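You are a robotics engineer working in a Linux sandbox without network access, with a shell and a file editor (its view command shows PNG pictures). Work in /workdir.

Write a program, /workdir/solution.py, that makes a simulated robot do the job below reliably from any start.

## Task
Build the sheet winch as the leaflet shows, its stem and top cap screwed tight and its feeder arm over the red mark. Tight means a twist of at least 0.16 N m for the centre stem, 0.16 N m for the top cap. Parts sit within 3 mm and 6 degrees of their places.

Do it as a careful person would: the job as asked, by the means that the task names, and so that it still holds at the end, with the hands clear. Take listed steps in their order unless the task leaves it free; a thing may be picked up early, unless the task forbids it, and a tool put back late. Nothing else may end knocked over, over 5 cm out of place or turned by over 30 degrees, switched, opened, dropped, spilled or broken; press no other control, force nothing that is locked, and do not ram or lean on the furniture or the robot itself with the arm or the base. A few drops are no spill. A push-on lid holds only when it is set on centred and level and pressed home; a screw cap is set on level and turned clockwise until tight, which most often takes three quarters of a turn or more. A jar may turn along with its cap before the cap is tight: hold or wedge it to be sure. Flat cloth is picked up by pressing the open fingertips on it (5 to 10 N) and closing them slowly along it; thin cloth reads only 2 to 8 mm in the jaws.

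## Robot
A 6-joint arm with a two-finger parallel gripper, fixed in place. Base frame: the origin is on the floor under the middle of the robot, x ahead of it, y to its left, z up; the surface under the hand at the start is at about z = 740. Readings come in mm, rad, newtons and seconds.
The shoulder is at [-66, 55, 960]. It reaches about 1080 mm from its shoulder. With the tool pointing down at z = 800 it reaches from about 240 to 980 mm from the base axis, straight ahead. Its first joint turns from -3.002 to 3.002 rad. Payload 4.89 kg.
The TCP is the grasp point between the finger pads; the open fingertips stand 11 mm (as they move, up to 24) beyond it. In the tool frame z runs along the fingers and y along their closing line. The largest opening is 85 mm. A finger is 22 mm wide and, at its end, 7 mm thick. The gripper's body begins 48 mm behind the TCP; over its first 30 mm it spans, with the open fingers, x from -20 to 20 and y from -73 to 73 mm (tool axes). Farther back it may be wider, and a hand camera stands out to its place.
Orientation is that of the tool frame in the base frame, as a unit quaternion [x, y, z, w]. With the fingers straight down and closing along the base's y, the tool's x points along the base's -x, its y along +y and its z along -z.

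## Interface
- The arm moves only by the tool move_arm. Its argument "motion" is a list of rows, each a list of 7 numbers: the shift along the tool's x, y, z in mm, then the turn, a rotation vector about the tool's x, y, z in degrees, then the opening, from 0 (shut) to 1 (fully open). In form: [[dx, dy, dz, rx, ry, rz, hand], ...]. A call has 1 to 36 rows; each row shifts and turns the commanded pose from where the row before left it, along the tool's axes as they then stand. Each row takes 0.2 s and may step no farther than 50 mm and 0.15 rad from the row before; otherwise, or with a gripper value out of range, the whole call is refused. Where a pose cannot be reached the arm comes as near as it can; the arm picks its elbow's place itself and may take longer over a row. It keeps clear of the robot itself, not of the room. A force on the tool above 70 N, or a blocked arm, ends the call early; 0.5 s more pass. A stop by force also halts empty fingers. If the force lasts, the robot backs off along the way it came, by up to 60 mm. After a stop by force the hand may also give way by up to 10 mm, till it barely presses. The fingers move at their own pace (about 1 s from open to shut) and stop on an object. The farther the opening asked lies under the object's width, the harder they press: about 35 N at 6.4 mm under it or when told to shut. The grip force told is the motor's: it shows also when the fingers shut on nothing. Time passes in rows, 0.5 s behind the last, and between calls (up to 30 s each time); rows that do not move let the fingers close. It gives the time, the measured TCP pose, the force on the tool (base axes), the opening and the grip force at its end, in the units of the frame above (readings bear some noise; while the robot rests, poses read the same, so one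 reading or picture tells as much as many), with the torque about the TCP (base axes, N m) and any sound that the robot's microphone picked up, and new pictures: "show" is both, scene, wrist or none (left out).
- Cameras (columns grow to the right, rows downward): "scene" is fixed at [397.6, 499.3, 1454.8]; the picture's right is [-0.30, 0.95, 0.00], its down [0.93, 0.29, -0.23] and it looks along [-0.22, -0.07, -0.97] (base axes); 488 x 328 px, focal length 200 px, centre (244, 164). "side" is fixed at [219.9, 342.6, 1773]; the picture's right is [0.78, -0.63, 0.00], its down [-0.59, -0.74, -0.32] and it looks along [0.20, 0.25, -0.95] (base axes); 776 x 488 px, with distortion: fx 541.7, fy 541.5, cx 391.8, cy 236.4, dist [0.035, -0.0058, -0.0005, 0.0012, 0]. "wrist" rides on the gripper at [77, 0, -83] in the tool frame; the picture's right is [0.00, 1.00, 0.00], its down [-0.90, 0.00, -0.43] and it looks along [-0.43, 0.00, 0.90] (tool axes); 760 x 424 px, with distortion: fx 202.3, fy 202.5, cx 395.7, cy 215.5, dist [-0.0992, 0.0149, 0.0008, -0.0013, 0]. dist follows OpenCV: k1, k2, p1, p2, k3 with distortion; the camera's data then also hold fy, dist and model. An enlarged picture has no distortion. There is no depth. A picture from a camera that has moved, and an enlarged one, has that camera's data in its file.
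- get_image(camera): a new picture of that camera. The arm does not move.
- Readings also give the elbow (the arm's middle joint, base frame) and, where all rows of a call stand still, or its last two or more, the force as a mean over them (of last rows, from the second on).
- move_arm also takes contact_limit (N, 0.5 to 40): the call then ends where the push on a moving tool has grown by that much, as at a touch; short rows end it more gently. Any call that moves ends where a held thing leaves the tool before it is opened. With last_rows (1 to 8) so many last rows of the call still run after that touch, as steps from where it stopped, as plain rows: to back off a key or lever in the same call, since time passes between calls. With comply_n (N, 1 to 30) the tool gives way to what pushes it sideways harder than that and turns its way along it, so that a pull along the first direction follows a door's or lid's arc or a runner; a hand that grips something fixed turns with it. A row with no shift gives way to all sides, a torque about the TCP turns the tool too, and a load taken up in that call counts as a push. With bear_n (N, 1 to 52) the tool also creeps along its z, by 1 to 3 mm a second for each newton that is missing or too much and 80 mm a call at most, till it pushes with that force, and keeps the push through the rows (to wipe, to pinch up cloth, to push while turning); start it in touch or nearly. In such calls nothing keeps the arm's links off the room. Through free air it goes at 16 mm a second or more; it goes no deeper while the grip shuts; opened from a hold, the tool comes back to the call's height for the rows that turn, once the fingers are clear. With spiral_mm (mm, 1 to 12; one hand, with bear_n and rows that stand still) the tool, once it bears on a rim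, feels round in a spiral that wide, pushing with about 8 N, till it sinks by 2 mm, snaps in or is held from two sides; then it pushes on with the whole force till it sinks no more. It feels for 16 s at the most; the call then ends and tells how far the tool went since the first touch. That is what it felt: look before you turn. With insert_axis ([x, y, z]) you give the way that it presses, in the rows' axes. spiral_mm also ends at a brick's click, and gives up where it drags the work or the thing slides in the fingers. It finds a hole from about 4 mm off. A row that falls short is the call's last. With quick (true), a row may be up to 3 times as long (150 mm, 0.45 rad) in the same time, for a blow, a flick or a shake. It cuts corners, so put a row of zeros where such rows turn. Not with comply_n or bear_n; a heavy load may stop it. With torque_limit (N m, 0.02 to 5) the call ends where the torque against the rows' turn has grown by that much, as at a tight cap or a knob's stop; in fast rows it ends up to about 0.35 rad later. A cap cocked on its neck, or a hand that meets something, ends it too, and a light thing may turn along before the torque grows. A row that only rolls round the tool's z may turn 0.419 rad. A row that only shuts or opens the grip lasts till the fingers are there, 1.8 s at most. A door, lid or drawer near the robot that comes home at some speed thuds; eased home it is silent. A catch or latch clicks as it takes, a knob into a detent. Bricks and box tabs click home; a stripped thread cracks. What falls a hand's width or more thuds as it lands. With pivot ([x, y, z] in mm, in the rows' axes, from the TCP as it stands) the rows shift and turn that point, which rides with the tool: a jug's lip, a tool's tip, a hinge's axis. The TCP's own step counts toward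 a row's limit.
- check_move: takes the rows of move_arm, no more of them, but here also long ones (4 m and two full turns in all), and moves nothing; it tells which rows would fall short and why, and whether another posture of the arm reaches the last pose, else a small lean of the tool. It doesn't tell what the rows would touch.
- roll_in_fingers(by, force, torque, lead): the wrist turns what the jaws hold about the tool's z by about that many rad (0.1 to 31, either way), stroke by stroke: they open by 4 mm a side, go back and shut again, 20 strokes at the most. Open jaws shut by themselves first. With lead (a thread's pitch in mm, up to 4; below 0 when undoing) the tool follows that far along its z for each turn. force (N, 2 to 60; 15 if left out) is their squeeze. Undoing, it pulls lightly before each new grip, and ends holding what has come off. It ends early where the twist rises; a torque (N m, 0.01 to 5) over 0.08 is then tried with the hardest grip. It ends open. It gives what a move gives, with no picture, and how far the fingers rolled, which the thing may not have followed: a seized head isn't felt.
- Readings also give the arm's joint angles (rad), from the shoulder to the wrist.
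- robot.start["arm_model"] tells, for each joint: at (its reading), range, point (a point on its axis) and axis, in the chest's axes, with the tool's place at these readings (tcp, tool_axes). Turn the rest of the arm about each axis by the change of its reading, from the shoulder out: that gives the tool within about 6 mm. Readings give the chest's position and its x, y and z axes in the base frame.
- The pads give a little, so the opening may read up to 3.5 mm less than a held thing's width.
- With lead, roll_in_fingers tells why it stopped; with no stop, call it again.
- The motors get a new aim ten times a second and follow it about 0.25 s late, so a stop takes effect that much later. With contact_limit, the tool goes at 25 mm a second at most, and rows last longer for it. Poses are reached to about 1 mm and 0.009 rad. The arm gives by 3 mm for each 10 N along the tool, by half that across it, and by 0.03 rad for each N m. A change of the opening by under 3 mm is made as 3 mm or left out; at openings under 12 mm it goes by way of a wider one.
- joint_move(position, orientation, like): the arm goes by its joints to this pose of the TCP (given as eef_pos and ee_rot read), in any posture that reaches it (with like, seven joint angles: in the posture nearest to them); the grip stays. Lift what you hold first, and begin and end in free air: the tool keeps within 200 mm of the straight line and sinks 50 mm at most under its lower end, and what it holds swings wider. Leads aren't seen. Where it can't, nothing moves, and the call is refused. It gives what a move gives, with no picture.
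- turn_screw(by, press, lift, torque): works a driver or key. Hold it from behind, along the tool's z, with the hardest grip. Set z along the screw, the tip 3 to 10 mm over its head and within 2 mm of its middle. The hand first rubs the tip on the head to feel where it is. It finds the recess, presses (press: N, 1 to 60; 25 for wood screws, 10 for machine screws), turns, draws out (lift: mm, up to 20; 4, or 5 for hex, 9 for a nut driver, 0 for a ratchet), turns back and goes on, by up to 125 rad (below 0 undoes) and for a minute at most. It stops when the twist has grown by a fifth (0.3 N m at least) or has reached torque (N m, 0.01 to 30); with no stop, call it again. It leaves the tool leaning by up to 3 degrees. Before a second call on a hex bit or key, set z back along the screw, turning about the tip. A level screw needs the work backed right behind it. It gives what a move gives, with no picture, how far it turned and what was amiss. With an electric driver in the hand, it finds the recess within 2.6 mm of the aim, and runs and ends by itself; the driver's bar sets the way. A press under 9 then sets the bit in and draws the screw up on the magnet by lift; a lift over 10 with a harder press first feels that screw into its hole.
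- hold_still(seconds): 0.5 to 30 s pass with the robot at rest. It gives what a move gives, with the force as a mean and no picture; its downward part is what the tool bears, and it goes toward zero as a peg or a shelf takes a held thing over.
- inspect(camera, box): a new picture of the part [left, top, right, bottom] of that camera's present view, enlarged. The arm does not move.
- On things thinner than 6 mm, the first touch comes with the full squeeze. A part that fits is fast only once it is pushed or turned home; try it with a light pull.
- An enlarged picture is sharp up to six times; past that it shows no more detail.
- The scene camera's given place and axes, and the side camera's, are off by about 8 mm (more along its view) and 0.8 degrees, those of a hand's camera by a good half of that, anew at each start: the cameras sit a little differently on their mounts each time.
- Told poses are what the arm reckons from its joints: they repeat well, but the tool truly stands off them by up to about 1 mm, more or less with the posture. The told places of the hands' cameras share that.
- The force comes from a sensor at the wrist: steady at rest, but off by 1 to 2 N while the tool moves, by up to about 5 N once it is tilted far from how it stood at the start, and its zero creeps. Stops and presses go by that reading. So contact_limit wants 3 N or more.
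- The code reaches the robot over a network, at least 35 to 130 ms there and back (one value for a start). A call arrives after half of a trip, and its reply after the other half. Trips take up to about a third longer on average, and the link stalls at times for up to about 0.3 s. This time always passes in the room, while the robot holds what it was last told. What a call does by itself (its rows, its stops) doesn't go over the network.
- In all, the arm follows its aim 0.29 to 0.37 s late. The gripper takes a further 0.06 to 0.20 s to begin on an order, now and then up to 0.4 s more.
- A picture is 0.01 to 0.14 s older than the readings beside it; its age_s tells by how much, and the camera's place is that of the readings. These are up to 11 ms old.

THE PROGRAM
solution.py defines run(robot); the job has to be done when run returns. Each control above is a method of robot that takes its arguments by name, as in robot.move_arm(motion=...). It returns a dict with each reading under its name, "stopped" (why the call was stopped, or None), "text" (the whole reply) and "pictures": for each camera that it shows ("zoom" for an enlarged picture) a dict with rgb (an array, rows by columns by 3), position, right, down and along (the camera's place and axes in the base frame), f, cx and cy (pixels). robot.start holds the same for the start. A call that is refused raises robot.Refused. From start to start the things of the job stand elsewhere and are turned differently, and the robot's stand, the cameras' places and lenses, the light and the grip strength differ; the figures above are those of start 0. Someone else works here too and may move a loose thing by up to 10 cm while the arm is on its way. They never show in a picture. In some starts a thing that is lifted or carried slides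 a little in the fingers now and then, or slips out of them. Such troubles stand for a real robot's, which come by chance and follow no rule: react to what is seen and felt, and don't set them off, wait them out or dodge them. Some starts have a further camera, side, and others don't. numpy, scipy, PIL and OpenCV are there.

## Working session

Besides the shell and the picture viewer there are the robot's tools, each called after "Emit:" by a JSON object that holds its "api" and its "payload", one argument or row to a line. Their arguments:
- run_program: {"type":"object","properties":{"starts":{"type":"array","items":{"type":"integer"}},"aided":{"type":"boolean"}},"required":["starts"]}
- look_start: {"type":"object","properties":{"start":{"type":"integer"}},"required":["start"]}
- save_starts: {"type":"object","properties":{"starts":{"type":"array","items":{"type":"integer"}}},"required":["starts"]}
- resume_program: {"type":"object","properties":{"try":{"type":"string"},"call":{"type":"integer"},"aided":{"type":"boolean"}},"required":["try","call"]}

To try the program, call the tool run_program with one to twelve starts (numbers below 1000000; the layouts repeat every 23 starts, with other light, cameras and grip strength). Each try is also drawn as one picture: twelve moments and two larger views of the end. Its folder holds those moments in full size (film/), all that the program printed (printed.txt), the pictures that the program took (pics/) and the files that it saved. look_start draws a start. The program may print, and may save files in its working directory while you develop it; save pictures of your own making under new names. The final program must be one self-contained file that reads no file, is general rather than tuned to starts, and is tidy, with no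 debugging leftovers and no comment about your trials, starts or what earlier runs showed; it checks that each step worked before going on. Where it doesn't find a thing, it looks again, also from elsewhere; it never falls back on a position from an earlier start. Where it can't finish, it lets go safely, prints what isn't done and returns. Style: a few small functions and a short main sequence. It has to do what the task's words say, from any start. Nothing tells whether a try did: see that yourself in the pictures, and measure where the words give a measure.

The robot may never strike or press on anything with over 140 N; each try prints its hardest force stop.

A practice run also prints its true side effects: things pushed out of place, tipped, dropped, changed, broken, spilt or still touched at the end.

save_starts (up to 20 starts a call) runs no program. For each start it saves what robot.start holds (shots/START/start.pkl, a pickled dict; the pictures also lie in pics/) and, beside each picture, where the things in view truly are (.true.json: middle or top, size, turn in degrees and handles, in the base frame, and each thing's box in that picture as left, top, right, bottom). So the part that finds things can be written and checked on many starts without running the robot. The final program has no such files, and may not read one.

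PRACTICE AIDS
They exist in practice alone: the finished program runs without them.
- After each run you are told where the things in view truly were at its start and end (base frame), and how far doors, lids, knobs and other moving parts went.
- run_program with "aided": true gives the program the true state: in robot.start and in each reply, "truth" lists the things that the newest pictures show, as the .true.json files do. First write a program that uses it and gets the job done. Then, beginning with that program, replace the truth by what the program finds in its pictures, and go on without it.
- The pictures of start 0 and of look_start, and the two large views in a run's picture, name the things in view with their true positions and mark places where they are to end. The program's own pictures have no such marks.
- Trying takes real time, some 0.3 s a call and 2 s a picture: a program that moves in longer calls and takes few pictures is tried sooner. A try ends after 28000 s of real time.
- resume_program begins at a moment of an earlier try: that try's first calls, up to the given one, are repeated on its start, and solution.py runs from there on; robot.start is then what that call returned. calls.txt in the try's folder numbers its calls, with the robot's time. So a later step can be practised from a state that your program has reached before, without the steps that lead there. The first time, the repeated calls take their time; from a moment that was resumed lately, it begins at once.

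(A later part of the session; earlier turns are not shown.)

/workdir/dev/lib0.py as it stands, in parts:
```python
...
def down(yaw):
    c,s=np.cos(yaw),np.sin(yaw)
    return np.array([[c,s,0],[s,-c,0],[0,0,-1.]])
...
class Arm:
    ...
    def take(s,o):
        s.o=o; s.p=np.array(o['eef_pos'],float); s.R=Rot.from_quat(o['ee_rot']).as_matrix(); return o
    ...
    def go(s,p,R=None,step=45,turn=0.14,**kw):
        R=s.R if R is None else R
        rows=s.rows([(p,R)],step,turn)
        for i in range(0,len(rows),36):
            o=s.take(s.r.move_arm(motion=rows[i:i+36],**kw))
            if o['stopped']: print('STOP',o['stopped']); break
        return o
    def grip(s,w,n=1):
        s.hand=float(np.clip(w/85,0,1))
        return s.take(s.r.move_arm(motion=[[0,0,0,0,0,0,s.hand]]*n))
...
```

View /workdir/pics/m.png

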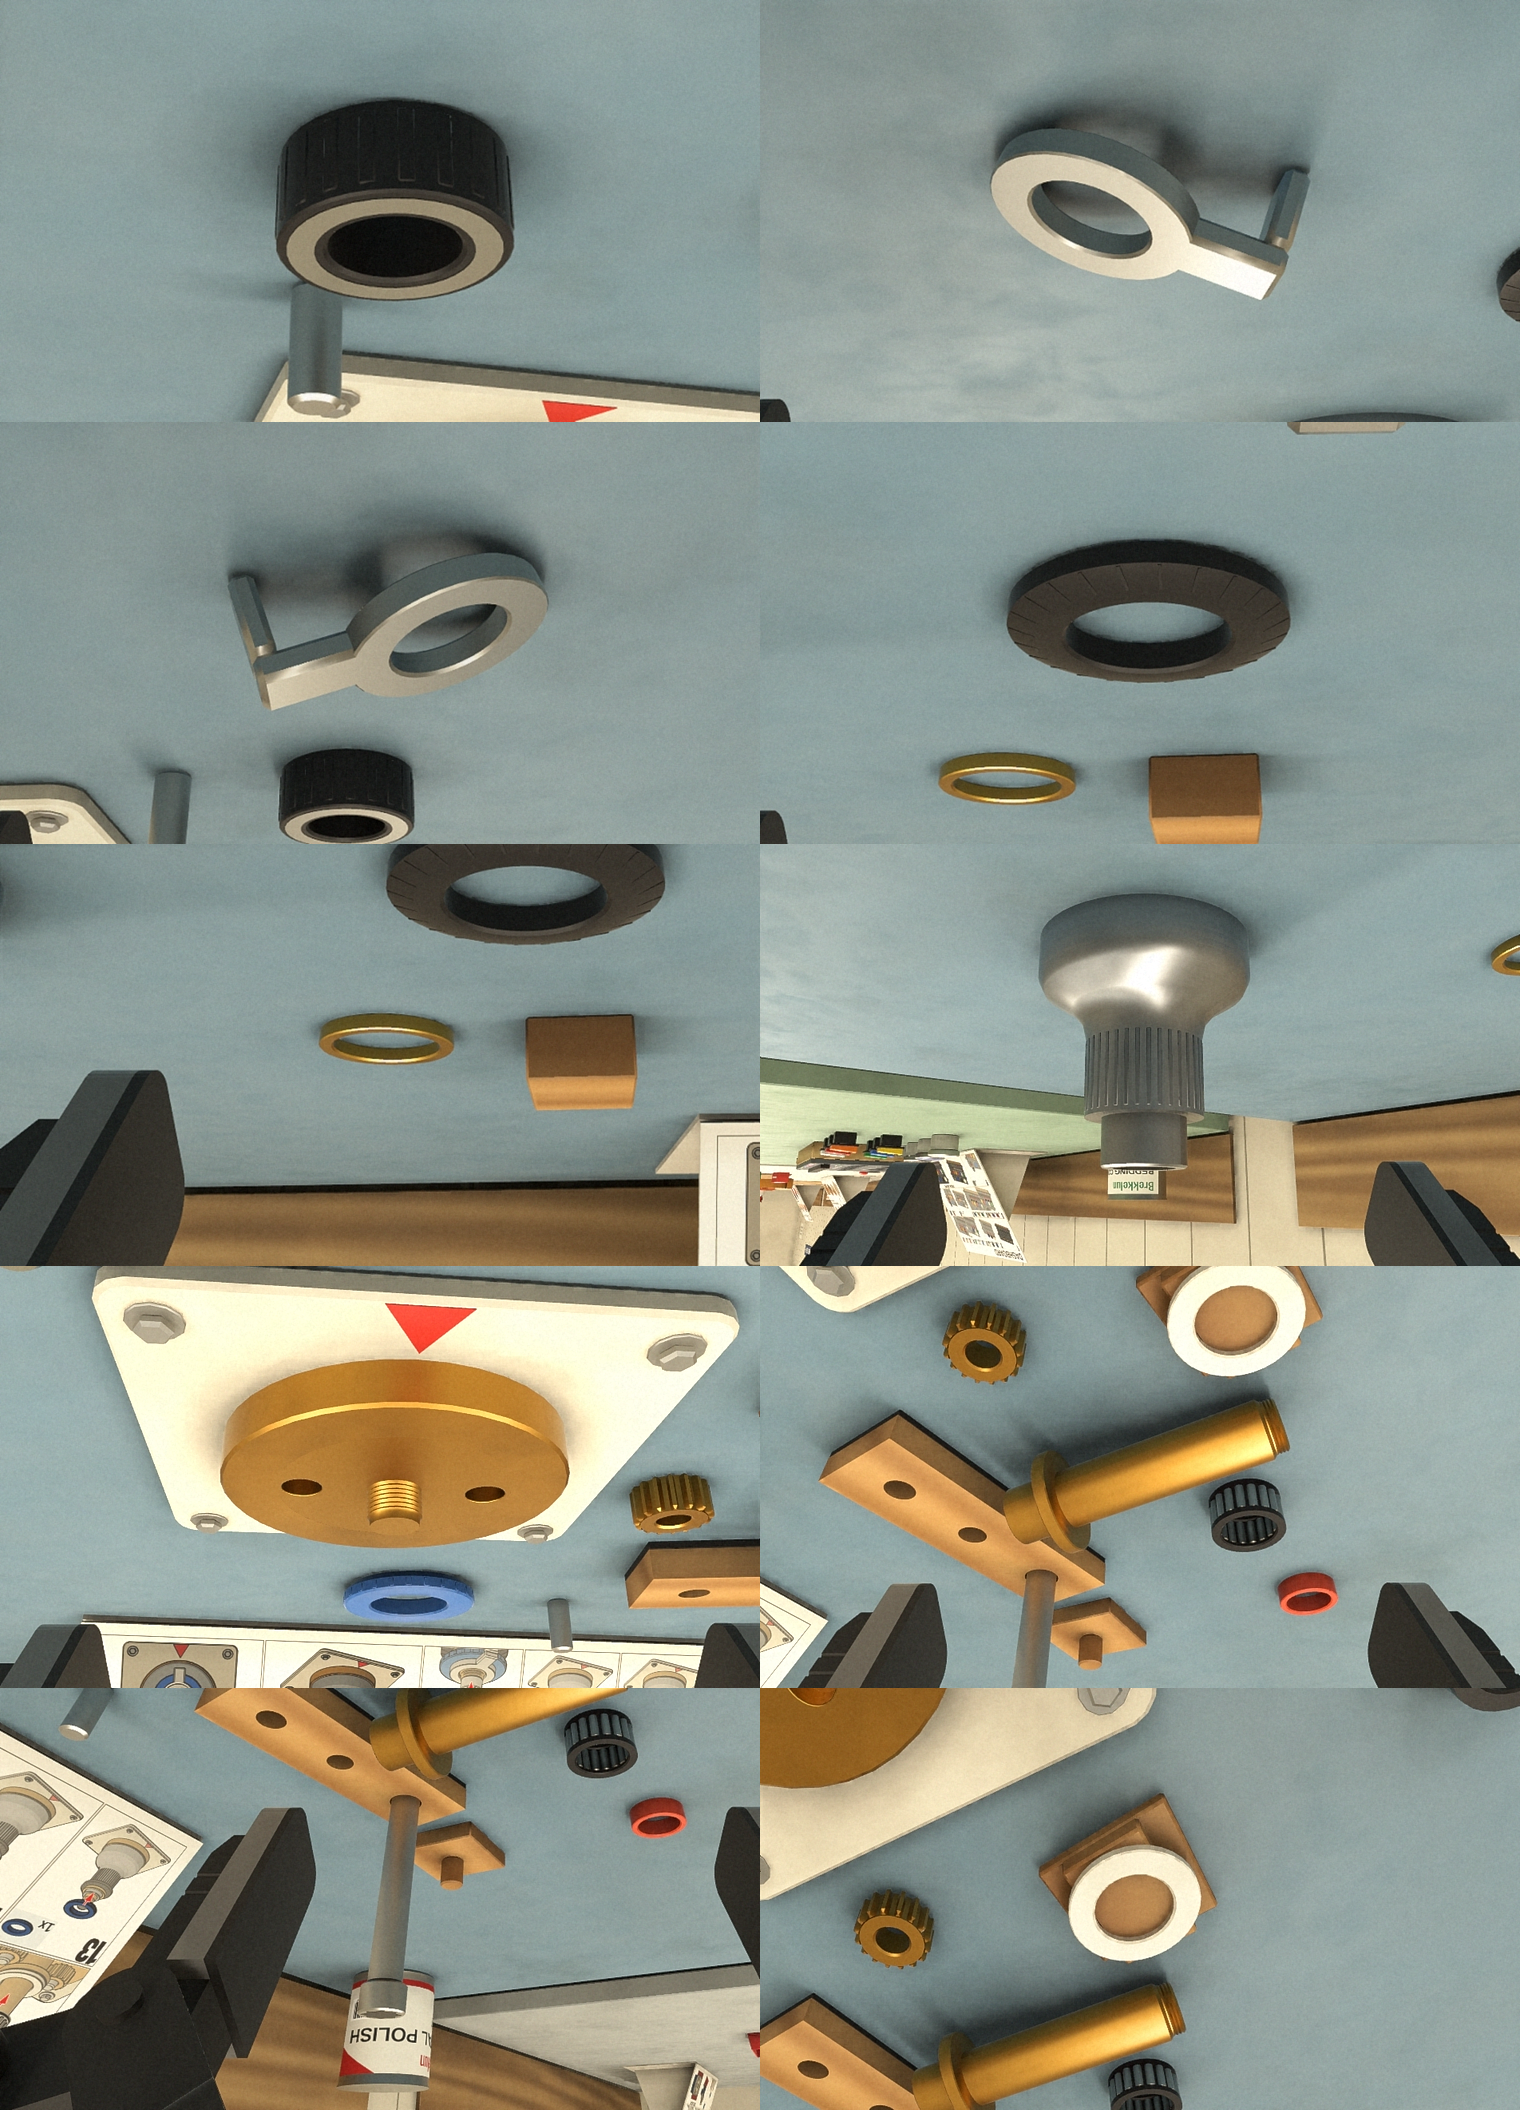

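View /workdir/pics/m1.png

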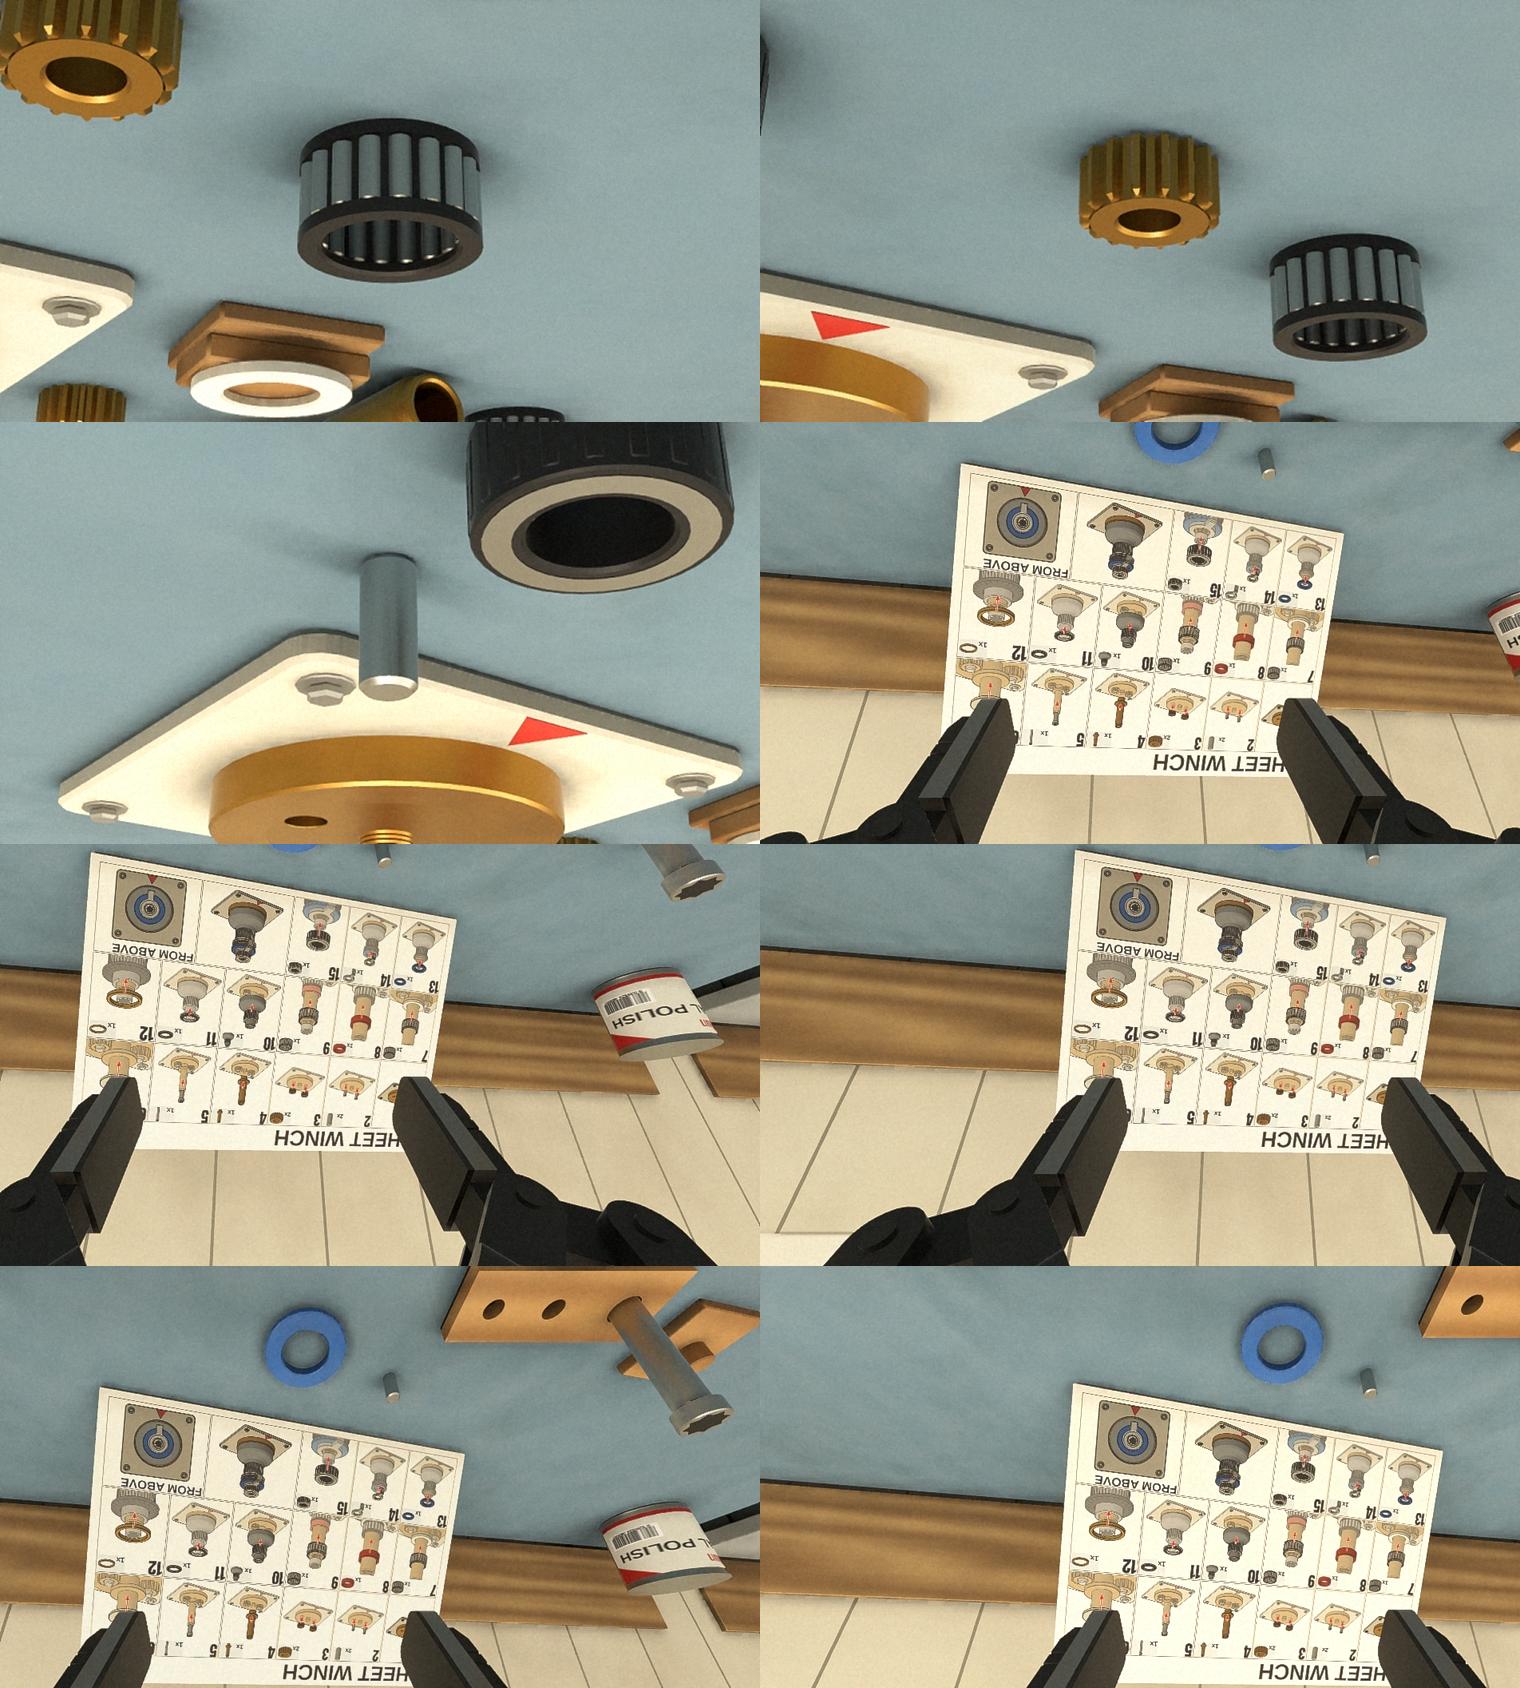

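```bash
cd /workdir; cat > dev/e3.py <<'EOF'
def run(robot):
    a=Arm(robot)
    def pr(tag,p,R):
        print(tag,'t',a.o['time'],np.round(a.p-p,1),np.round(np.degrees(Rot.from_matrix(R.T@a.R).as_rotvec()),2),a.o['ft_force'],a.o['gripper_width'],a.o['grip_force'])
    R=down(np.pi*1.2)
    for p in ([500,300,900],[500,300,800],[400,300,820]):
        p=np.array(p,float)
        a.go(p,R); pr('go',p,R)
        for i in range(2): a.take(robot.hold_still(seconds=.5)); pr(' hold',p,R)
        for i in range(2): a.grip(85); pr(' zero',p,R)
        for i in range(3): a.go(p,R); pr(' again',p,R)
    for i in range(6):
        a.take(robot.move_arm(motion=[[0.2,0,0,0,0,0,1]])); pr('0.2x',p,R)
    for i in range(4):
        a.take(robot.move_arm(motion=[[-0.5,0,0,0,0,0,1]])); pr('-0.5x',p,R)
    for i in range(4):
        a.take(robot.move_arm(motion=[[0,0,5,0,0,0,1]])); pr('5z',p,R)
    for w in (85,75,65,55,45,35,25,15,5,0):
        a.go([480,290,775],R); a.grip(w)
        o=a.go([480,290,745],R,step=3,contact_limit=4); pr('touch %d'%w,np.zeros(3),R)
        if w==85: print(o['text'])
        o=a.take(robot.hold_still(seconds=.5)); pr('   hold',np.zeros(3),R)
        if w==85: print(o['text'])
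        if w in (85,45):
            a.grip(w); pr('   zero',np.zeros(3),R)
            for i in range(3):
                a.take(robot.move_arm(motion=[[0,0,1,0,0,0,a.hand]])); pr('   1z',np.zeros(3),R)
            a.grip(w); pr('   zero',np.zeros(3),R)
    a.go([480,290,850],R)
    print(robot.check_move(motion=[[-700,0,0,0,0,0,1]])['text'])
    print(robot.check_move(motion=[[-100,0,0,0,0,0,1]]))
EOF
cat dev/lib0.py dev/e3.py > solution.py; cat > dev/last.sh <<'EOF'
ls -d /workdir/runs/* | tail -${1:-1}
EOF
```

```text
(no output)
```

Emit:
{"api": "run_program", "payload": {
  "starts": [0]
}}

```text
start 0: the program ran to its end; ended at 100 s after 91 calls; force stops 0; side effects: none; picture: runs/005_start0/film.png
truly, at the start (base frame, mm): gear pin middle [430.0, 892.0, 754.0], turned -103.0 degrees; winch gear middle [230.0, 557.0, 747.0], turned -134.0 degrees; gear pin middle [352.0, 534.0, 754.0], turned 144.0 degrees; winch gear middle [322.0, 776.0, 747.0], turned -45.0 degrees; main shaft middle [266.0, 921.0, 807.0], turned -36.0 degrees; drum washer middle [243.0, 729.0, 756.0], turned -36.0 degrees; roller bearing middle [179.0, 837.0, 750.0], turned -171.0 degrees; roller bearing middle [191.0, 621.0, 750.0], turned 74.0 degrees; bearing spacer middle [96.0, 905.0, 746.0], turned 125.0 degrees; ribbed drum middle [615.0, 323.0, 795.0], turned -33.0 degrees; lower jaw middle [501.0, 470.0, 744.0], turned -175.0 degrees; stripper ring middle [644.0, 524.0, 743.0], turned -140.0 degrees; upper jaw middle [481.0, 818.0, 745.0], turned -38.0 degrees; feeder arm middle [379.0, 400.0, 744.0], turned 132.0 degrees; centre stem middle [245.0, 812.0, 760.0], turned 145.0 degrees; top cap middle [310.0, 495.0, 749.0], turned -178.0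 degrees
truly, at the end (base frame, mm): gear pin middle [430.0, 892.0, 754.0], turned -103.0 degrees; winch gear middle [230.0, 557.0, 747.0], turned -134.0 degrees; gear pin middle [352.0, 534.0, 754.0], turned 144.0 degrees; winch gear middle [322.0, 776.0, 747.0], turned -45.0 degrees; main shaft middle [266.0, 921.0, 807.0], turned -36.0 degrees; drum washer middle [243.0, 729.0, 756.0], turned -36.0 degrees; roller bearing middle [179.0, 837.0, 750.0], turned -171.0 degrees; roller bearing middle [191.0, 621.0, 750.0], turned 74.0 degrees; bearing spacer middle [96.0, 905.0, 746.0], turned 125.0 degrees; ribbed drum middle [615.0, 323.0, 795.0], turned -33.0 degrees; lower jaw middle [501.0, 470.0, 744.0], turned -175.0 degrees; stripper ring middle [644.0, 524.0, 743.0], turned -140.0 degrees; upper jaw middle [481.0, 818.0, 745.0], turned -38.0 degrees; feeder arm middle [379.0, 400.0, 744.0], turned 132.0 degrees; centre stem middle [245.0, 812.0, 760.0], turned 145.0 degrees; top cap middle [310.0, 495.0, 749.0], turned -178.0 degrees
hanged by as much as was asked; the commanded pose now lies on the row's line, as far along as the tool got
touch 45 t 68.8 [479.9 290.2 762. ] [-0.11 -0.04 -0.  ] [-0.4, 0.7, 1.5] 45.2 0.1
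   hold t 69.8 [479.9 290.1 762. ] [-0.22 -0.07 -0.  ] [0.0, 0.5, 0.9] 45.2 0.1
   zero t 70.7 [479.9 290.1 762. ] [-0.22 -0.07 -0.  ] [-0.2, 0.5, 0.7] 45.2 0.1
   1z t 71.6 [479.9 290.2 761.9] [-0.11 -0.04 -0.  ] [-0.5, 0.7, 2.9] 45.2 0.1
   1z t 72.5 [479.9 290.2 761.9] [ 0.04 -0.11 -0.  ] [-0.9, 0.4, 5.7] 45.6 0.3
   1z t 73.4 [480.  290.1 761.8] [ 0.04 -0.11 -0.  ] [-1.3, 0.0, 8.4] 45.6 0.7
   zero t 74.3 [480.  290.1 761.8] [ 0.04 -0.11 -0.  ] [-1.6, 0.0, 8.3] 45.6 1.0
STOP stopped in row 6: the force on the tool changed by as much as was asked; the commanded pose now lies on the row's line, as far along as the tool got
touch 35 t 78.0 [480.2 290.  763.4] [-0.11 -0.04 -0.  ] [-0.5, -0.1, 1.1] 35.2 0.0
   hold t 79.1 [480.2 290.  763.4] [-0.22 -0.07 -0.  ] [-0.3, 0.0, 0.8] 35.2 0.2
STOP stopped in row 6: the force on the tool changed by as much as was asked; the commanded pose now lies on the row's line, as far along as the tool got
touch 25 t 83.1 [480.3 290.1 764.3] [ 0.36 -0.   -0.  ] [-0.6, 0.0, 1.1] 25.2 0.1
   hold t 84.1 [480.2 290.1 764.3] [ 0.36 -0.   -0.  ] [-0.2, 0.2, 0.9] 25.2 0.0
STOP stopped in row 6: the force on the tool changed by as much as was asked; the commanded pose now lies on the row's line, as far along as the tool got
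touch 15 t 87.8 [480.4 290.1 764.5] [-0.22 -0.07 -0.  ] [0.0, 0.3, 0.6] 15.1 0.1
   hold t 88.9 [480.4 290.  764.5] [-0.22 -0.07 -0.  ] [-0.1, 0.1, 0.4] 15.1 0.0
STOP stopped in row 6: the force on the tool changed by as much as was asked; the commanded pose now lies on the row's line, as far along as the tool got
touch 5 t 92.7 [480.2 290.3 764.5] [ 0.25 -0.04 -0.  ] [-0.5, 0.7, 0.9] 4.8 0.0
   hold t 93.7 [480.1 290.3 764.5] [ 0.25 -0.04 -0.  ] [-0.4, 0.9, 0.9] 4.8 0.0
STOP stopped in row 6: the force on the tool changed by as much as was asked; the commanded pose now lies on the row's line, as far along as the tool got
touch 0 t 97.5 [480.2 290.  764.2] [-0.47  0.33 -0.  ] [0.2, 0.4, 0.6] 0.0 27.9
   hold t 98.5 [480.1 289.9 764.2] [-0.18 -0.18 -0.  ] [0.2, 0.3, 0.7] 0.0 28.1
would fall short: row 1 (row 1: joint 3 at its end (1 is at the shoulder); short by 295.0 mm and 0.0 rad; no clear posture reaches the last pose from here)
{'stopped': None, 'text': 'every row is in reach', 'every row is in reach': '', 'pictures': {}}
```

```bash
cd /workdir; cat $(sh dev/last.sh)/printed.txt
```

```text
go t 3.1 [ 0.1 -0.9  0.1] [ 0.22  0.07 -0.  ] [-0.1, 0.2, 0.5] 85.2 0.0
 hold t 4.1 [-0.1 -0.5  0.2] [ 0.36 -0.   -0.  ] [0.0, 0.1, 0.4] 85.2 0.1
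 hold t 5.2 [ 0.  -0.5  0.2] [0.33 0.11 0.11] [-0.2, 0.2, 0.4] 85.2 0.0
 zero t 6.1 [ 0.  -0.5  0.2] [0.33 0.11 0.11] [0.1, 0.1, 0.5] 85.2 0.0
 zero t 7.0 [-0.1 -0.5  0.2] [0.33 0.11 0.11] [-0.1, 0.5, 0.7] 85.2 0.0
 again t 7.9 [-0.3  0.5  0.3] [-0.22 -0.07  0.11] [-0.3, 0.4, 0.4] 85.2 0.0
 again t 8.8 [ 0.1 -0.6  0.4] [-0.22 -0.07  0.11] [-0.3, 0.1, 0.3] 85.2 0.0
 again t 9.7 [-0.2 -0.2 -0.4] [ 0.33  0.11 -0.47] [0.0, 0.6, 0.5] 85.2 0.1
go t 11.0 [0.3 0.7 0.1] [-0.22 -0.07 -0.  ] [0.0, 0.4, 0.6] 85.2 0.1
 hold t 12.0 [0.3 0.7 0.1] [-0.18 -0.18 -0.  ] [-0.6, 0.2, 0.6] 85.2 0.0
 hold t 13.1 [0.3 0.8 0.1] [-0.18 -0.18 -0.  ] [-0.3, 0.3, 0.5] 85.2 0.1
 zero t 14.0 [0.3 0.7 0.1] [-0.18 -0.18 -0.  ] [-0.2, 0.1, 0.8] 85.2 0.0
 zero t 14.9 [0.3 0.7 0.1] [-0.18 -0.18 -0.  ] [-0.3, 0.4, 0.4] 85.2 0.0
 again t 15.8 [0.3 0.7 0.1] [-0.18 -0.18 -0.  ] [0.0, 0.1, 0.6] 85.2 0.0
 again t 16.7 [-0.2 -0.4  0.1] [ 0.25 -0.04 -0.  ] [0.1, 0.4, 0.4] 85.2 0.2
 again t 17.6 [-0.1 -0.3  0.2] [ 0.19  0.54 -0.  ] [-0.3, 0.5, 0.2] 85.2 0.0
go t 18.9 [ 0.3  0.2 -0.8] [-0.15 -0.29  0.11] [0.1, 0.4, 0.3] 85.2 0.1
 hold t 19.9 [ 0.4  0.2 -0.7] [-0.22 -0.07 -0.  ] [0.1, 0.6, 0.4] 85.2 0.1
 hold t 21.0 [ 0.3  0.2 -0.7] [-0.22 -0.07 -0.  ] [0.2, 0.4, 0.3] 85.2 0.0
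 zero t 21.9 [ 0.3  0.2 -0.7] [-0.22 -0.07 -0.  ] [-0.2, 0.3, 0.4] 85.2 0.1
 zero t 22.8 [ 0.3  0.2 -0.7] [-0.22 -0.07 -0.  ] [0.1, 0.5, 0.1] 85.2 0.2
 again t 23.7 [0.1 0.1 0.2] [-0.22 -0.07 -0.  ] [-0.2, 0.3, 0.4] 85.2 0.0
 again t 24.6 [-0.6 -0.3  0.3] [ 0.25 -0.04 -0.  ] [0.1, 0.2, 0.3] 85.2 0.1
 again t 25.5 [ 0.5  0.4 -0.7] [-0.18 -0.18 -0.  ] [-0.6, 0.2, 0.6] 85.2 0.0
0.2x t 26.4 [ 0.5  0.3 -0.7] [-0.18 -0.18 -0.  ] [-0.4, 0.3, 0.6] 85.2 0.1
0.2x t 27.3 [ 0.5  0.3 -0.8] [-0.22 -0.07 -0.  ] [-0.3, 0.4, 0.5] 85.2 0.0
0.2x t 28.2 [ 0.5  0.3 -0.7] [-0.22 -0.07 -0.  ] [-0.5, 0.3, 0.6] 85.2 0.2
0.2x t 29.1 [-0.6 -0.2 -0.6] [-0.22 -0.07 -0.  ] [-0.4, 0.3, 0.2] 85.2 0.0
0.2x t 30.0 [-0.5 -0.3 -0.5] [-0.22 -0.07 -0.  ] [-0.5, 0.2, 0.4] 85.2 0.0
0.2x t 30.9 [-0.5 -0.3 -0.5] [-0.22 -0.07 -0.  ] [-0.4, 0.3, 0.4] 85.2 0.0
-0.5x t 31.8 [-0.5 -0.3 -0.5] [-0.22 -0.07 -0.  ] [-0.3, 0.3, 0.5] 85.2 0.0
-0.5x t 32.7 [ 0.4  0.1 -0.7] [-0.22 -0.07 -0.  ] [-0.4, 0.5, 0.2] 85.2 0.1
-0.5x t 33.6 [ 0.4  0.1 -0.7] [-0.22 -0.07 -0.  ] [-0.5, 0.2, 0.0] 85.2 0.1
-0.5x t 34.5 [ 1.3  0.5 -0.7] [-0.22 -0.07 -0.  ] [-0.1, 0.2, -0.1] 85.2 0.1
5z t 35.4 [ 1.2  0.5 -5.4] [-0.22 -0.07 -0.  ] [0.0, 0.2, 0.3] 85.2 0.0
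5z t 36.3 [  1.4   0.4 -10.2] [-0.22 -0.07 -0.  ] [-0.3, 0.4, 0.4] 85.2 0.0
5z t 37.2 [  1.2   0.6 -15.3] [-0.22 -0.07 -0.  ] [-0.2, 0.0, 0.4] 85.2 0.0
5z t 38.1 [  1.3   0.5 -20.7] [-0.22 -0.07 -0.  ] [0.0, 0.4, 0.8] 85.2 0.1
STOP stopped in row 11: the force on the tool changed by as much as was asked; the commanded pose now lies on the row's line, as far along as the tool got
touch 85 t 42.9 [480.3 289.8 751.2] [ 0.04 -0.11 -0.  ] [-0.8, 0.4, 1.4] 85.2 0.2
time: 42.9
eef_pos: [480.3, 289.8, 751.2]
ee_rot: [-0.309, 0.951, 0.0, 0.001]
ft_force: [-0.8, 0.4, 1.4]
wrist_torque: [-0.05, -0.13, -0.01]
gripper_width: 85.2
grip_force: 0.2
joint angles: [0.337, 0.49, 0.0, 2.14, 2.63, 1.569, -0.29]
elbow: [247.1, 73.3, 1334.9]
joints allow a turn about the tool's z of: [3.316, -2.618]
chest position: [0.1, 0.1, 960.1]
chest axes: [[1.0, 0.0, 0.0], [0.0, 1.0, 0.0], [0.0, 0.0, 1.0]]
stopped in row 11: the force on the tool changed by as much as was asked; the commanded pose now lies on the row's line, as far along as the tool got
   hold t 44.0 [480.3 289.8 751.2] [-0.11 -0.04 -0.  ] [-0.6, 0.6, 1.4] 85.2 0.1
time: 44.0
eef_pos: [480.3, 289.8, 751.2]
ee_rot: [-0.309, 0.951, 0.001, 0.0]
ft_force: [-0.6, 0.6, 1.4]
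mean force: [-0.7, 0.57, 1.45]
wrist_torque: [-0.08, -0.09, -0.01]
gripper_width: 85.2
grip_force: 0.1
joint angles: [0.337, 0.49, 0.0, 2.14, 2.63, 1.569, -0.291]
elbow: [247.1, 73.3, 1334.9]
chest position: [0.1, 0.1, 960.1]
chest axes: [[1.0, 0.0, 0.0], [0.0, 1.0, 0.0], [0.0, 0.0, 1.0]]
   zero t 44.9 [480.3 289.8 751.2] [-0.11 -0.04 -0.  ] [-0.7, 0.5, 1.5] 85.2 0.2
   1z t 45.8 [480.3 289.8 751.1] [ 0.04 -0.11 -0.  ] [-0.9, 0.5, 3.4] 85.2 0.6
   1z t 46.7 [480.3 289.8 751. ] [ 0.04 -0.11 -0.  ] [-1.5, 0.0, 6.2] 85.2 0.1
   1z t 47.6 [480.3 289.8 751. ] [-0.07 -0.14 -0.  ] [0.9, 1.1, 8.0] 85.7 0.5
   zero t 48.5 [480.3 289.8 751. ] [-0.07 -0.14 -0.  ] [0.8, 1.1, 8.3] 85.7 0.9
STOP stopped in row 9: the force on the tool changed by as much as was asked; the commanded pose now lies on the row's line, as far along as the tool got
touch 75 t 53.0 [480.  290.4 754.9] [-0.11 -0.04 -0.  ] [-0.5, 0.5, 1.4] 75.1 0.6
   hold t 54.0 [480.  290.4 754.9] [-0.11 -0.04 -0.  ] [0.0, 0.6, 0.9] 75.1 0.3
STOP stopped in row 8: the force on the tool changed by as much as was asked; the commanded pose now lies on the row's line, as far along as the tool got
touch 65 t 58.5 [479.9 290.5 757.8] [-0.11 -0.04 -0.  ] [-0.7, 0.7, 1.2] 65.3 0.1
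   hold t 59.5 [480.  290.4 757.8] [-0.11 -0.04 -0.  ] [-0.6, 0.5, 0.8] 65.3 0.1
STOP stopped in row 7: the force on the tool changed by as much as was asked; the commanded pose now lies on the row's line, as far along as the tool got
touch 55 t 63.8 [480.  289.7 760.3] [ 0.33  0.11 -0.  ] [0.7, 0.1, 1.7] 55.3 0.1
   hold t 64.8 [479.9 289.7 760.4] [ 0.33  0.11 -0.  ] [0.7, 0.2, 1.3] 55.3 0.1
STOP stopped in row 7: the force on the tool changed by as much as was asked; the commanded pose now lies on the row's line, as far along as the tool got
touch 45 t 68.8 [479.9 290.2 762. ] [-0.11 -0.04 -0.  ] [-0.4, 0.7, 1.5] 45.2 0.1
   hold t 69.8 [479.9 290.1 762. ] [-0.22 -0.07 -0.  ] [0.0, 0.5, 0.9] 45.2 0.1
   zero t 70.7 [479.9 290.1 762. ] [-0.22 -0.07 -0.  ] [-0.2, 0.5, 0.7] 45.2 0.1
   1z t 71.6 [479.9 290.2 761.9] [-0.11 -0.04 -0.  ] [-0.5, 0.7, 2.9] 45.2 0.1
   1z t 72.5 [479.9 290.2 761.9] [ 0.04 -0.11 -0.  ] [-0.9, 0.4, 5.7] 45.6 0.3
   1z t 73.4 [480.  290.1 761.8] [ 0.04 -0.11 -0.  ] [-1.3, 0.0, 8.4] 45.6 0.7
   zero t 74.3 [480.  290.1 761.8] [ 0.04 -0.11 -0.  ] [-1.6, 0.0, 8.3] 45.6 1.0
STOP stopped in row 6: the force on the tool changed by as much as was asked; the commanded pose now lies on the row's line, as far along as the tool got
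touch 35 t 78.0 [480.2 290.  763.4] [-0.11 -0.04 -0.  ] [-0.5, -0.1, 1.1] 35.2 0.0
   hold t 79.1 [480.2 290.  763.4] [-0.22 -0.07 -0.  ] [-0.3, 0.0, 0.8] 35.2 0.2
STOP stopped in row 6: the force on the tool changed by as much as was asked; the commanded pose now lies on the row's line, as far along as the tool got
touch 25 t 83.1 [480.3 290.1 764.3] [ 0.36 -0.   -0.  ] [-0.6, 0.0, 1.1] 25.2 0.1
   hold t 84.1 [480.2 290.1 764.3] [ 0.36 -0.   -0.  ] [-0.2, 0.2, 0.9] 25.2 0.0
STOP stopped in row 6: the force on the tool changed by as much as was asked; the commanded pose now lies on the row's line, as far along as the tool got
touch 15 t 87.8 [480.4 290.1 764.5] [-0.22 -0.07 -0.  ] [0.0, 0.3, 0.6] 15.1 0.1
   hold t 88.9 [480.4 290.  764.5] [-0.22 -0.07 -0.  ] [-0.1, 0.1, 0.4] 15.1 0.0
STOP stopped in row 6: the force on the tool changed by as much as was asked; the commanded pose now lies on the row's line, as far along as the tool got
touch 5 t 92.7 [480.2 290.3 764.5] [ 0.25 -0.04 -0.  ] [-0.5, 0.7, 0.9] 4.8 0.0
   hold t 93.7 [480.1 290.3 764.5] [ 0.25 -0.04 -0.  ] [-0.4, 0.9, 0.9] 4.8 0.0
STOP stopped in row 6: the force on the tool changed by as much as was asked; the commanded pose now lies on the row's line, as far along as the tool got
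touch 0 t 97.5 [480.2 290.  764.2] [-0.47  0.33 -0.  ] [0.2, 0.4, 0.6] 0.0 27.9
   hold t 98.5 [480.1 289.9 764.2] [-0.18 -0.18 -0.  ] [0.2, 0.3, 0.7] 0.0 28.1
would fall short: row 1 (row 1: joint 3 at its end (1 is at the shoulder); short by 295.0 mm and 0.0 rad; no clear posture reaches the last pose from here)
{'stopped': None, 'text': 'every row is in reach', 'every row is in reach': '', 'pictures': {}}
```

```bash
cd /workdir; cat > dev/e3.py <<'EOF'
def run(robot):
    a=Arm(robot)
    def pr(tag,p,R):
        print(tag,np.round(a.p-p,1),np.round(np.degrees(Rot.from_matrix(R.T@a.R).as_rotvec()),2),a.o['joint angles'])
    R=down(np.pi)
    p=np.array([378,672,900.])
    a.go(p,R); pr('go',p,R)
    for ax,st in ((0,.2),(1,.2),(2,.2),(3,.1),(5,.1),(0,-.2)):
        for i in range(16):
            m=[0.]*6+[1]; m[ax]=st
            a.take(robot.move_arm(motion=[m])); pr('%d %.1f'%(ax,st*(i+1)),p,R)
    for i in range(6):
        a.take(robot.move_arm(motion=[[0,0,-10,0,0,0,1],[0,0,10,0,0,0,1]])); pr('updown',p,R)
    for i in range(6):
        a.take(robot.move_arm(motion=[[0,0,-30,0,0,0,1],[0,0,0,0,0,0,1],[0,0,0,0,0,0,1],[0,0,30,0,0,0,1]])); pr('updown2',p,R)
    for i in range(20):
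        a.take(robot.move_arm(motion=[[0,0,2,0,0,0,1]])); pr('2z',p,R)
EOF
cat dev/lib0.py dev/e3.py > solution.py
```

```text
(no output)
```

Emit:
{"api": "run_program", "payload": {
  "starts": [0]
}}

```text
start 0: the program ran to its end; ended at 123 s after 129 calls; force stops 0; side effects: none; picture: runs/006_start0/film.png
truly, at the start (base frame, mm): gear pin middle [430.0, 892.0, 754.0], turned -103.0 degrees; winch gear middle [230.0, 557.0, 747.0], turned -134.0 degrees; gear pin middle [352.0, 534.0, 754.0], turned 144.0 degrees; winch gear middle [322.0, 776.0, 747.0], turned -45.0 degrees; main shaft middle [266.0, 921.0, 807.0], turned -36.0 degrees; drum washer middle [243.0, 729.0, 756.0], turned -36.0 degrees; roller bearing middle [179.0, 837.0, 750.0], turned -171.0 degrees; roller bearing middle [191.0, 621.0, 750.0], turned 74.0 degrees; bearing spacer middle [96.0, 905.0, 746.0], turned 125.0 degrees; ribbed drum middle [615.0, 323.0, 795.0], turned -33.0 degrees; lower jaw middle [501.0, 470.0, 744.0], turned -175.0 degrees; stripper ring middle [644.0, 524.0, 743.0], turned -140.0 degrees; upper jaw middle [481.0, 818.0, 745.0], turned -38.0 degrees; feeder arm middle [379.0, 400.0, 744.0], turned 132.0 degrees; centre stem middle [245.0, 812.0, 760.0], turned 145.0 degrees; top cap middle [310.0, 495.0, 749.0], turned -178.0 degrees
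truly, at the end (base frame, mm): gear pin middle [430.0, 892.0, 754.0], turned -103.0 degrees; winch gear middle [230.0, 557.0, 747.0], turned -134.0 degrees; gear pin middle [352.0, 534.0, 754.0], turned 144.0 degrees; winch gear middle [322.0, 776.0, 747.0], turned -45.0 degrees; main shaft middle [266.0, 921.0, 807.0], turned -36.0 degrees; drum washer middle [243.0, 729.0, 756.0], turned -36.0 degrees; roller bearing middle [179.0, 837.0, 750.0], turned -171.0 degrees; roller bearing middle [191.0, 621.0, 750.0], turned 74.0 degrees; bearing spacer middle [96.0, 905.0, 746.0], turned 125.0 degrees; ribbed drum middle [615.0, 323.0, 795.0], turned -33.0 degrees; lower jaw middle [501.0, 470.0, 744.0], turned -175.0 degrees; stripper ring middle [644.0, 524.0, 743.0], turned -140.0 degrees; upper jaw middle [481.0, 818.0, 745.0], turned -38.0 degrees; feeder arm middle [379.0, 400.0, 744.0], turned 132.0 degrees; centre stem middle [245.0, 812.0, 760.0], turned 145.0 degrees; top cap middle [310.0, 495.0, 749.0], turned -178.0 degrees
9] [0.955, 0.7, 0.0, 1.248, 1.93, 1.587, 0.981]
updown [-0.4  2.3 -3.2] [ 1.26 -0.11  1.49] [0.955, 0.7, 0.0, 1.248, 1.93, 1.587, 0.981]
updown2 [ 0.2  2.6 -3.1] [ 1.49 -0.    1.49] [0.955, 0.703, 0.0, 1.243, 1.925, 1.587, 0.981]
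updown2 [ 0.2  2.8 -3.1] [ 1.6  -0.    1.49] [0.955, 0.703, 0.0, 1.241, 1.922, 1.587, 0.981]
updown2 [-0.2  2.9 -3.2] [ 1.6  -0.    1.49] [0.955, 0.703, 0.0, 1.241, 1.922, 1.587, 0.981]
updown2 [ 0.   2.7 -3.2] [ 1.6  -0.    1.49] [0.955, 0.703, 0.0, 1.241, 1.922, 1.587, 0.981]
updown2 [-0.2  2.7 -3.2] [ 1.6  -0.    1.49] [0.955, 0.703, 0.0, 1.241, 1.922, 1.587, 0.981]
updown2 [-0.2  2.7 -3.3] [ 1.6  -0.    1.49] [0.955, 0.703, 0.0, 1.243, 1.922, 1.587, 0.981]
2z [-0.1  2.5 -5.6] [ 1.49 -0.    1.49] [0.955, 0.705, 0.0, 1.244, 1.927, 1.587, 0.981]
2z [-0.1  2.6 -7.6] [ 1.49 -0.    1.49] [0.955, 0.707, 0.0, 1.248, 1.932, 1.587, 0.981]
2z [-0.4  2.3 -9.7] [ 1.49 -0.    1.49] [0.955, 0.709, 0.0, 1.25, 1.936, 1.587, 0.981]
2z [ -0.3   2.6 -11.8] [ 1.6  -0.    1.49] [0.955, 0.71, 0.0, 1.251, 1.939, 1.587, 0.981]
2z [ -0.1   2.5 -13.7] [ 1.6  -0.    1.49] [0.955, 0.712, 0.0, 1.253, 1.944, 1.587, 0.981]
2z [ -0.1   2.5 -15.6] [ 1.6  -0.    1.49] [0.955, 0.714, 0.0, 1.257, 1.948, 1.587, 0.981]
2z [ -0.2   2.4 -17.8] [ 1.49 -0.    1.49] [0.955, 0.717, 0.0, 1.258, 1.953, 1.587, 0.981]
2z [ -0.2   2.6 -19.8] [ 1.49 -0.    1.49] [0.955, 0.719, 0.0, 1.26, 1.957, 1.587, 0.981]
2z [ -0.3   2.4 -21.7] [ 1.49 -0.    1.49] [0.955, 0.721, 0.0, 1.262, 1.96, 1.587, 0.981]
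2z [ -0.1   2.5 -23.9] [ 1.49 -0.    1.49] [0.955, 0.723, 0.0, 1.264, 1.963, 1.587, 0.981]
2z [  0.1   1.5 -25.6] [ 1.6  -0.    1.49] [0.953, 0.723, 0.0, 1.269, 1.969, 1.587, 0.981]
2z [  0.    1.4 -27.6] [ 1.6  -0.    1.49] [0.953, 0.724, 0.0, 1.271, 1.974, 1.587, 0.981]
2z [  0.1   1.2 -29.7] [ 1.6  -0.    1.49] [0.953, 0.726, 0.0, 1.274, 1.977, 1.587, 0.981]
2z [  0.1   1.3 -31.6] [ 1.49 -0.    1.49] [0.953, 0.728, 0.0, 1.276, 1.981, 1.587, 0.981]
2z [ -0.1   1.6 -33.9] [ 1.49 -0.    1.49] [0.953, 0.731, 0.0, 1.278, 1.986, 1.587, 0.981]
2z [  0.    1.4 -35.4] [ 1.49 -0.    1.49] [0.953, 0.733, 0.0, 1.279, 1.99, 1.587, 0.981]
2z [  0.    1.3 -37.7] [ 1.49 -0.    1.49] [0.953, 0.735, 0.0, 1.281, 1.993, 1.587, 0.981]
2z [  0.1   1.7 -39.6] [ 1.49 -0.    1.49] [0.953, 0.737, 0.0, 1.283, 1.997, 1.587, 0.981]
2z [  0.2   1.5 -41.6] [ 1.6  -0.    1.49] [0.953, 0.74, 0.0, 1.285, 2.002, 1.587, 0.981]
2z [  0.    1.5 -43.7] [ 1.6  -0.    1.49] [0.953, 0.742, 0.0, 1.286, 2.005, 1.587, 0.981]
```

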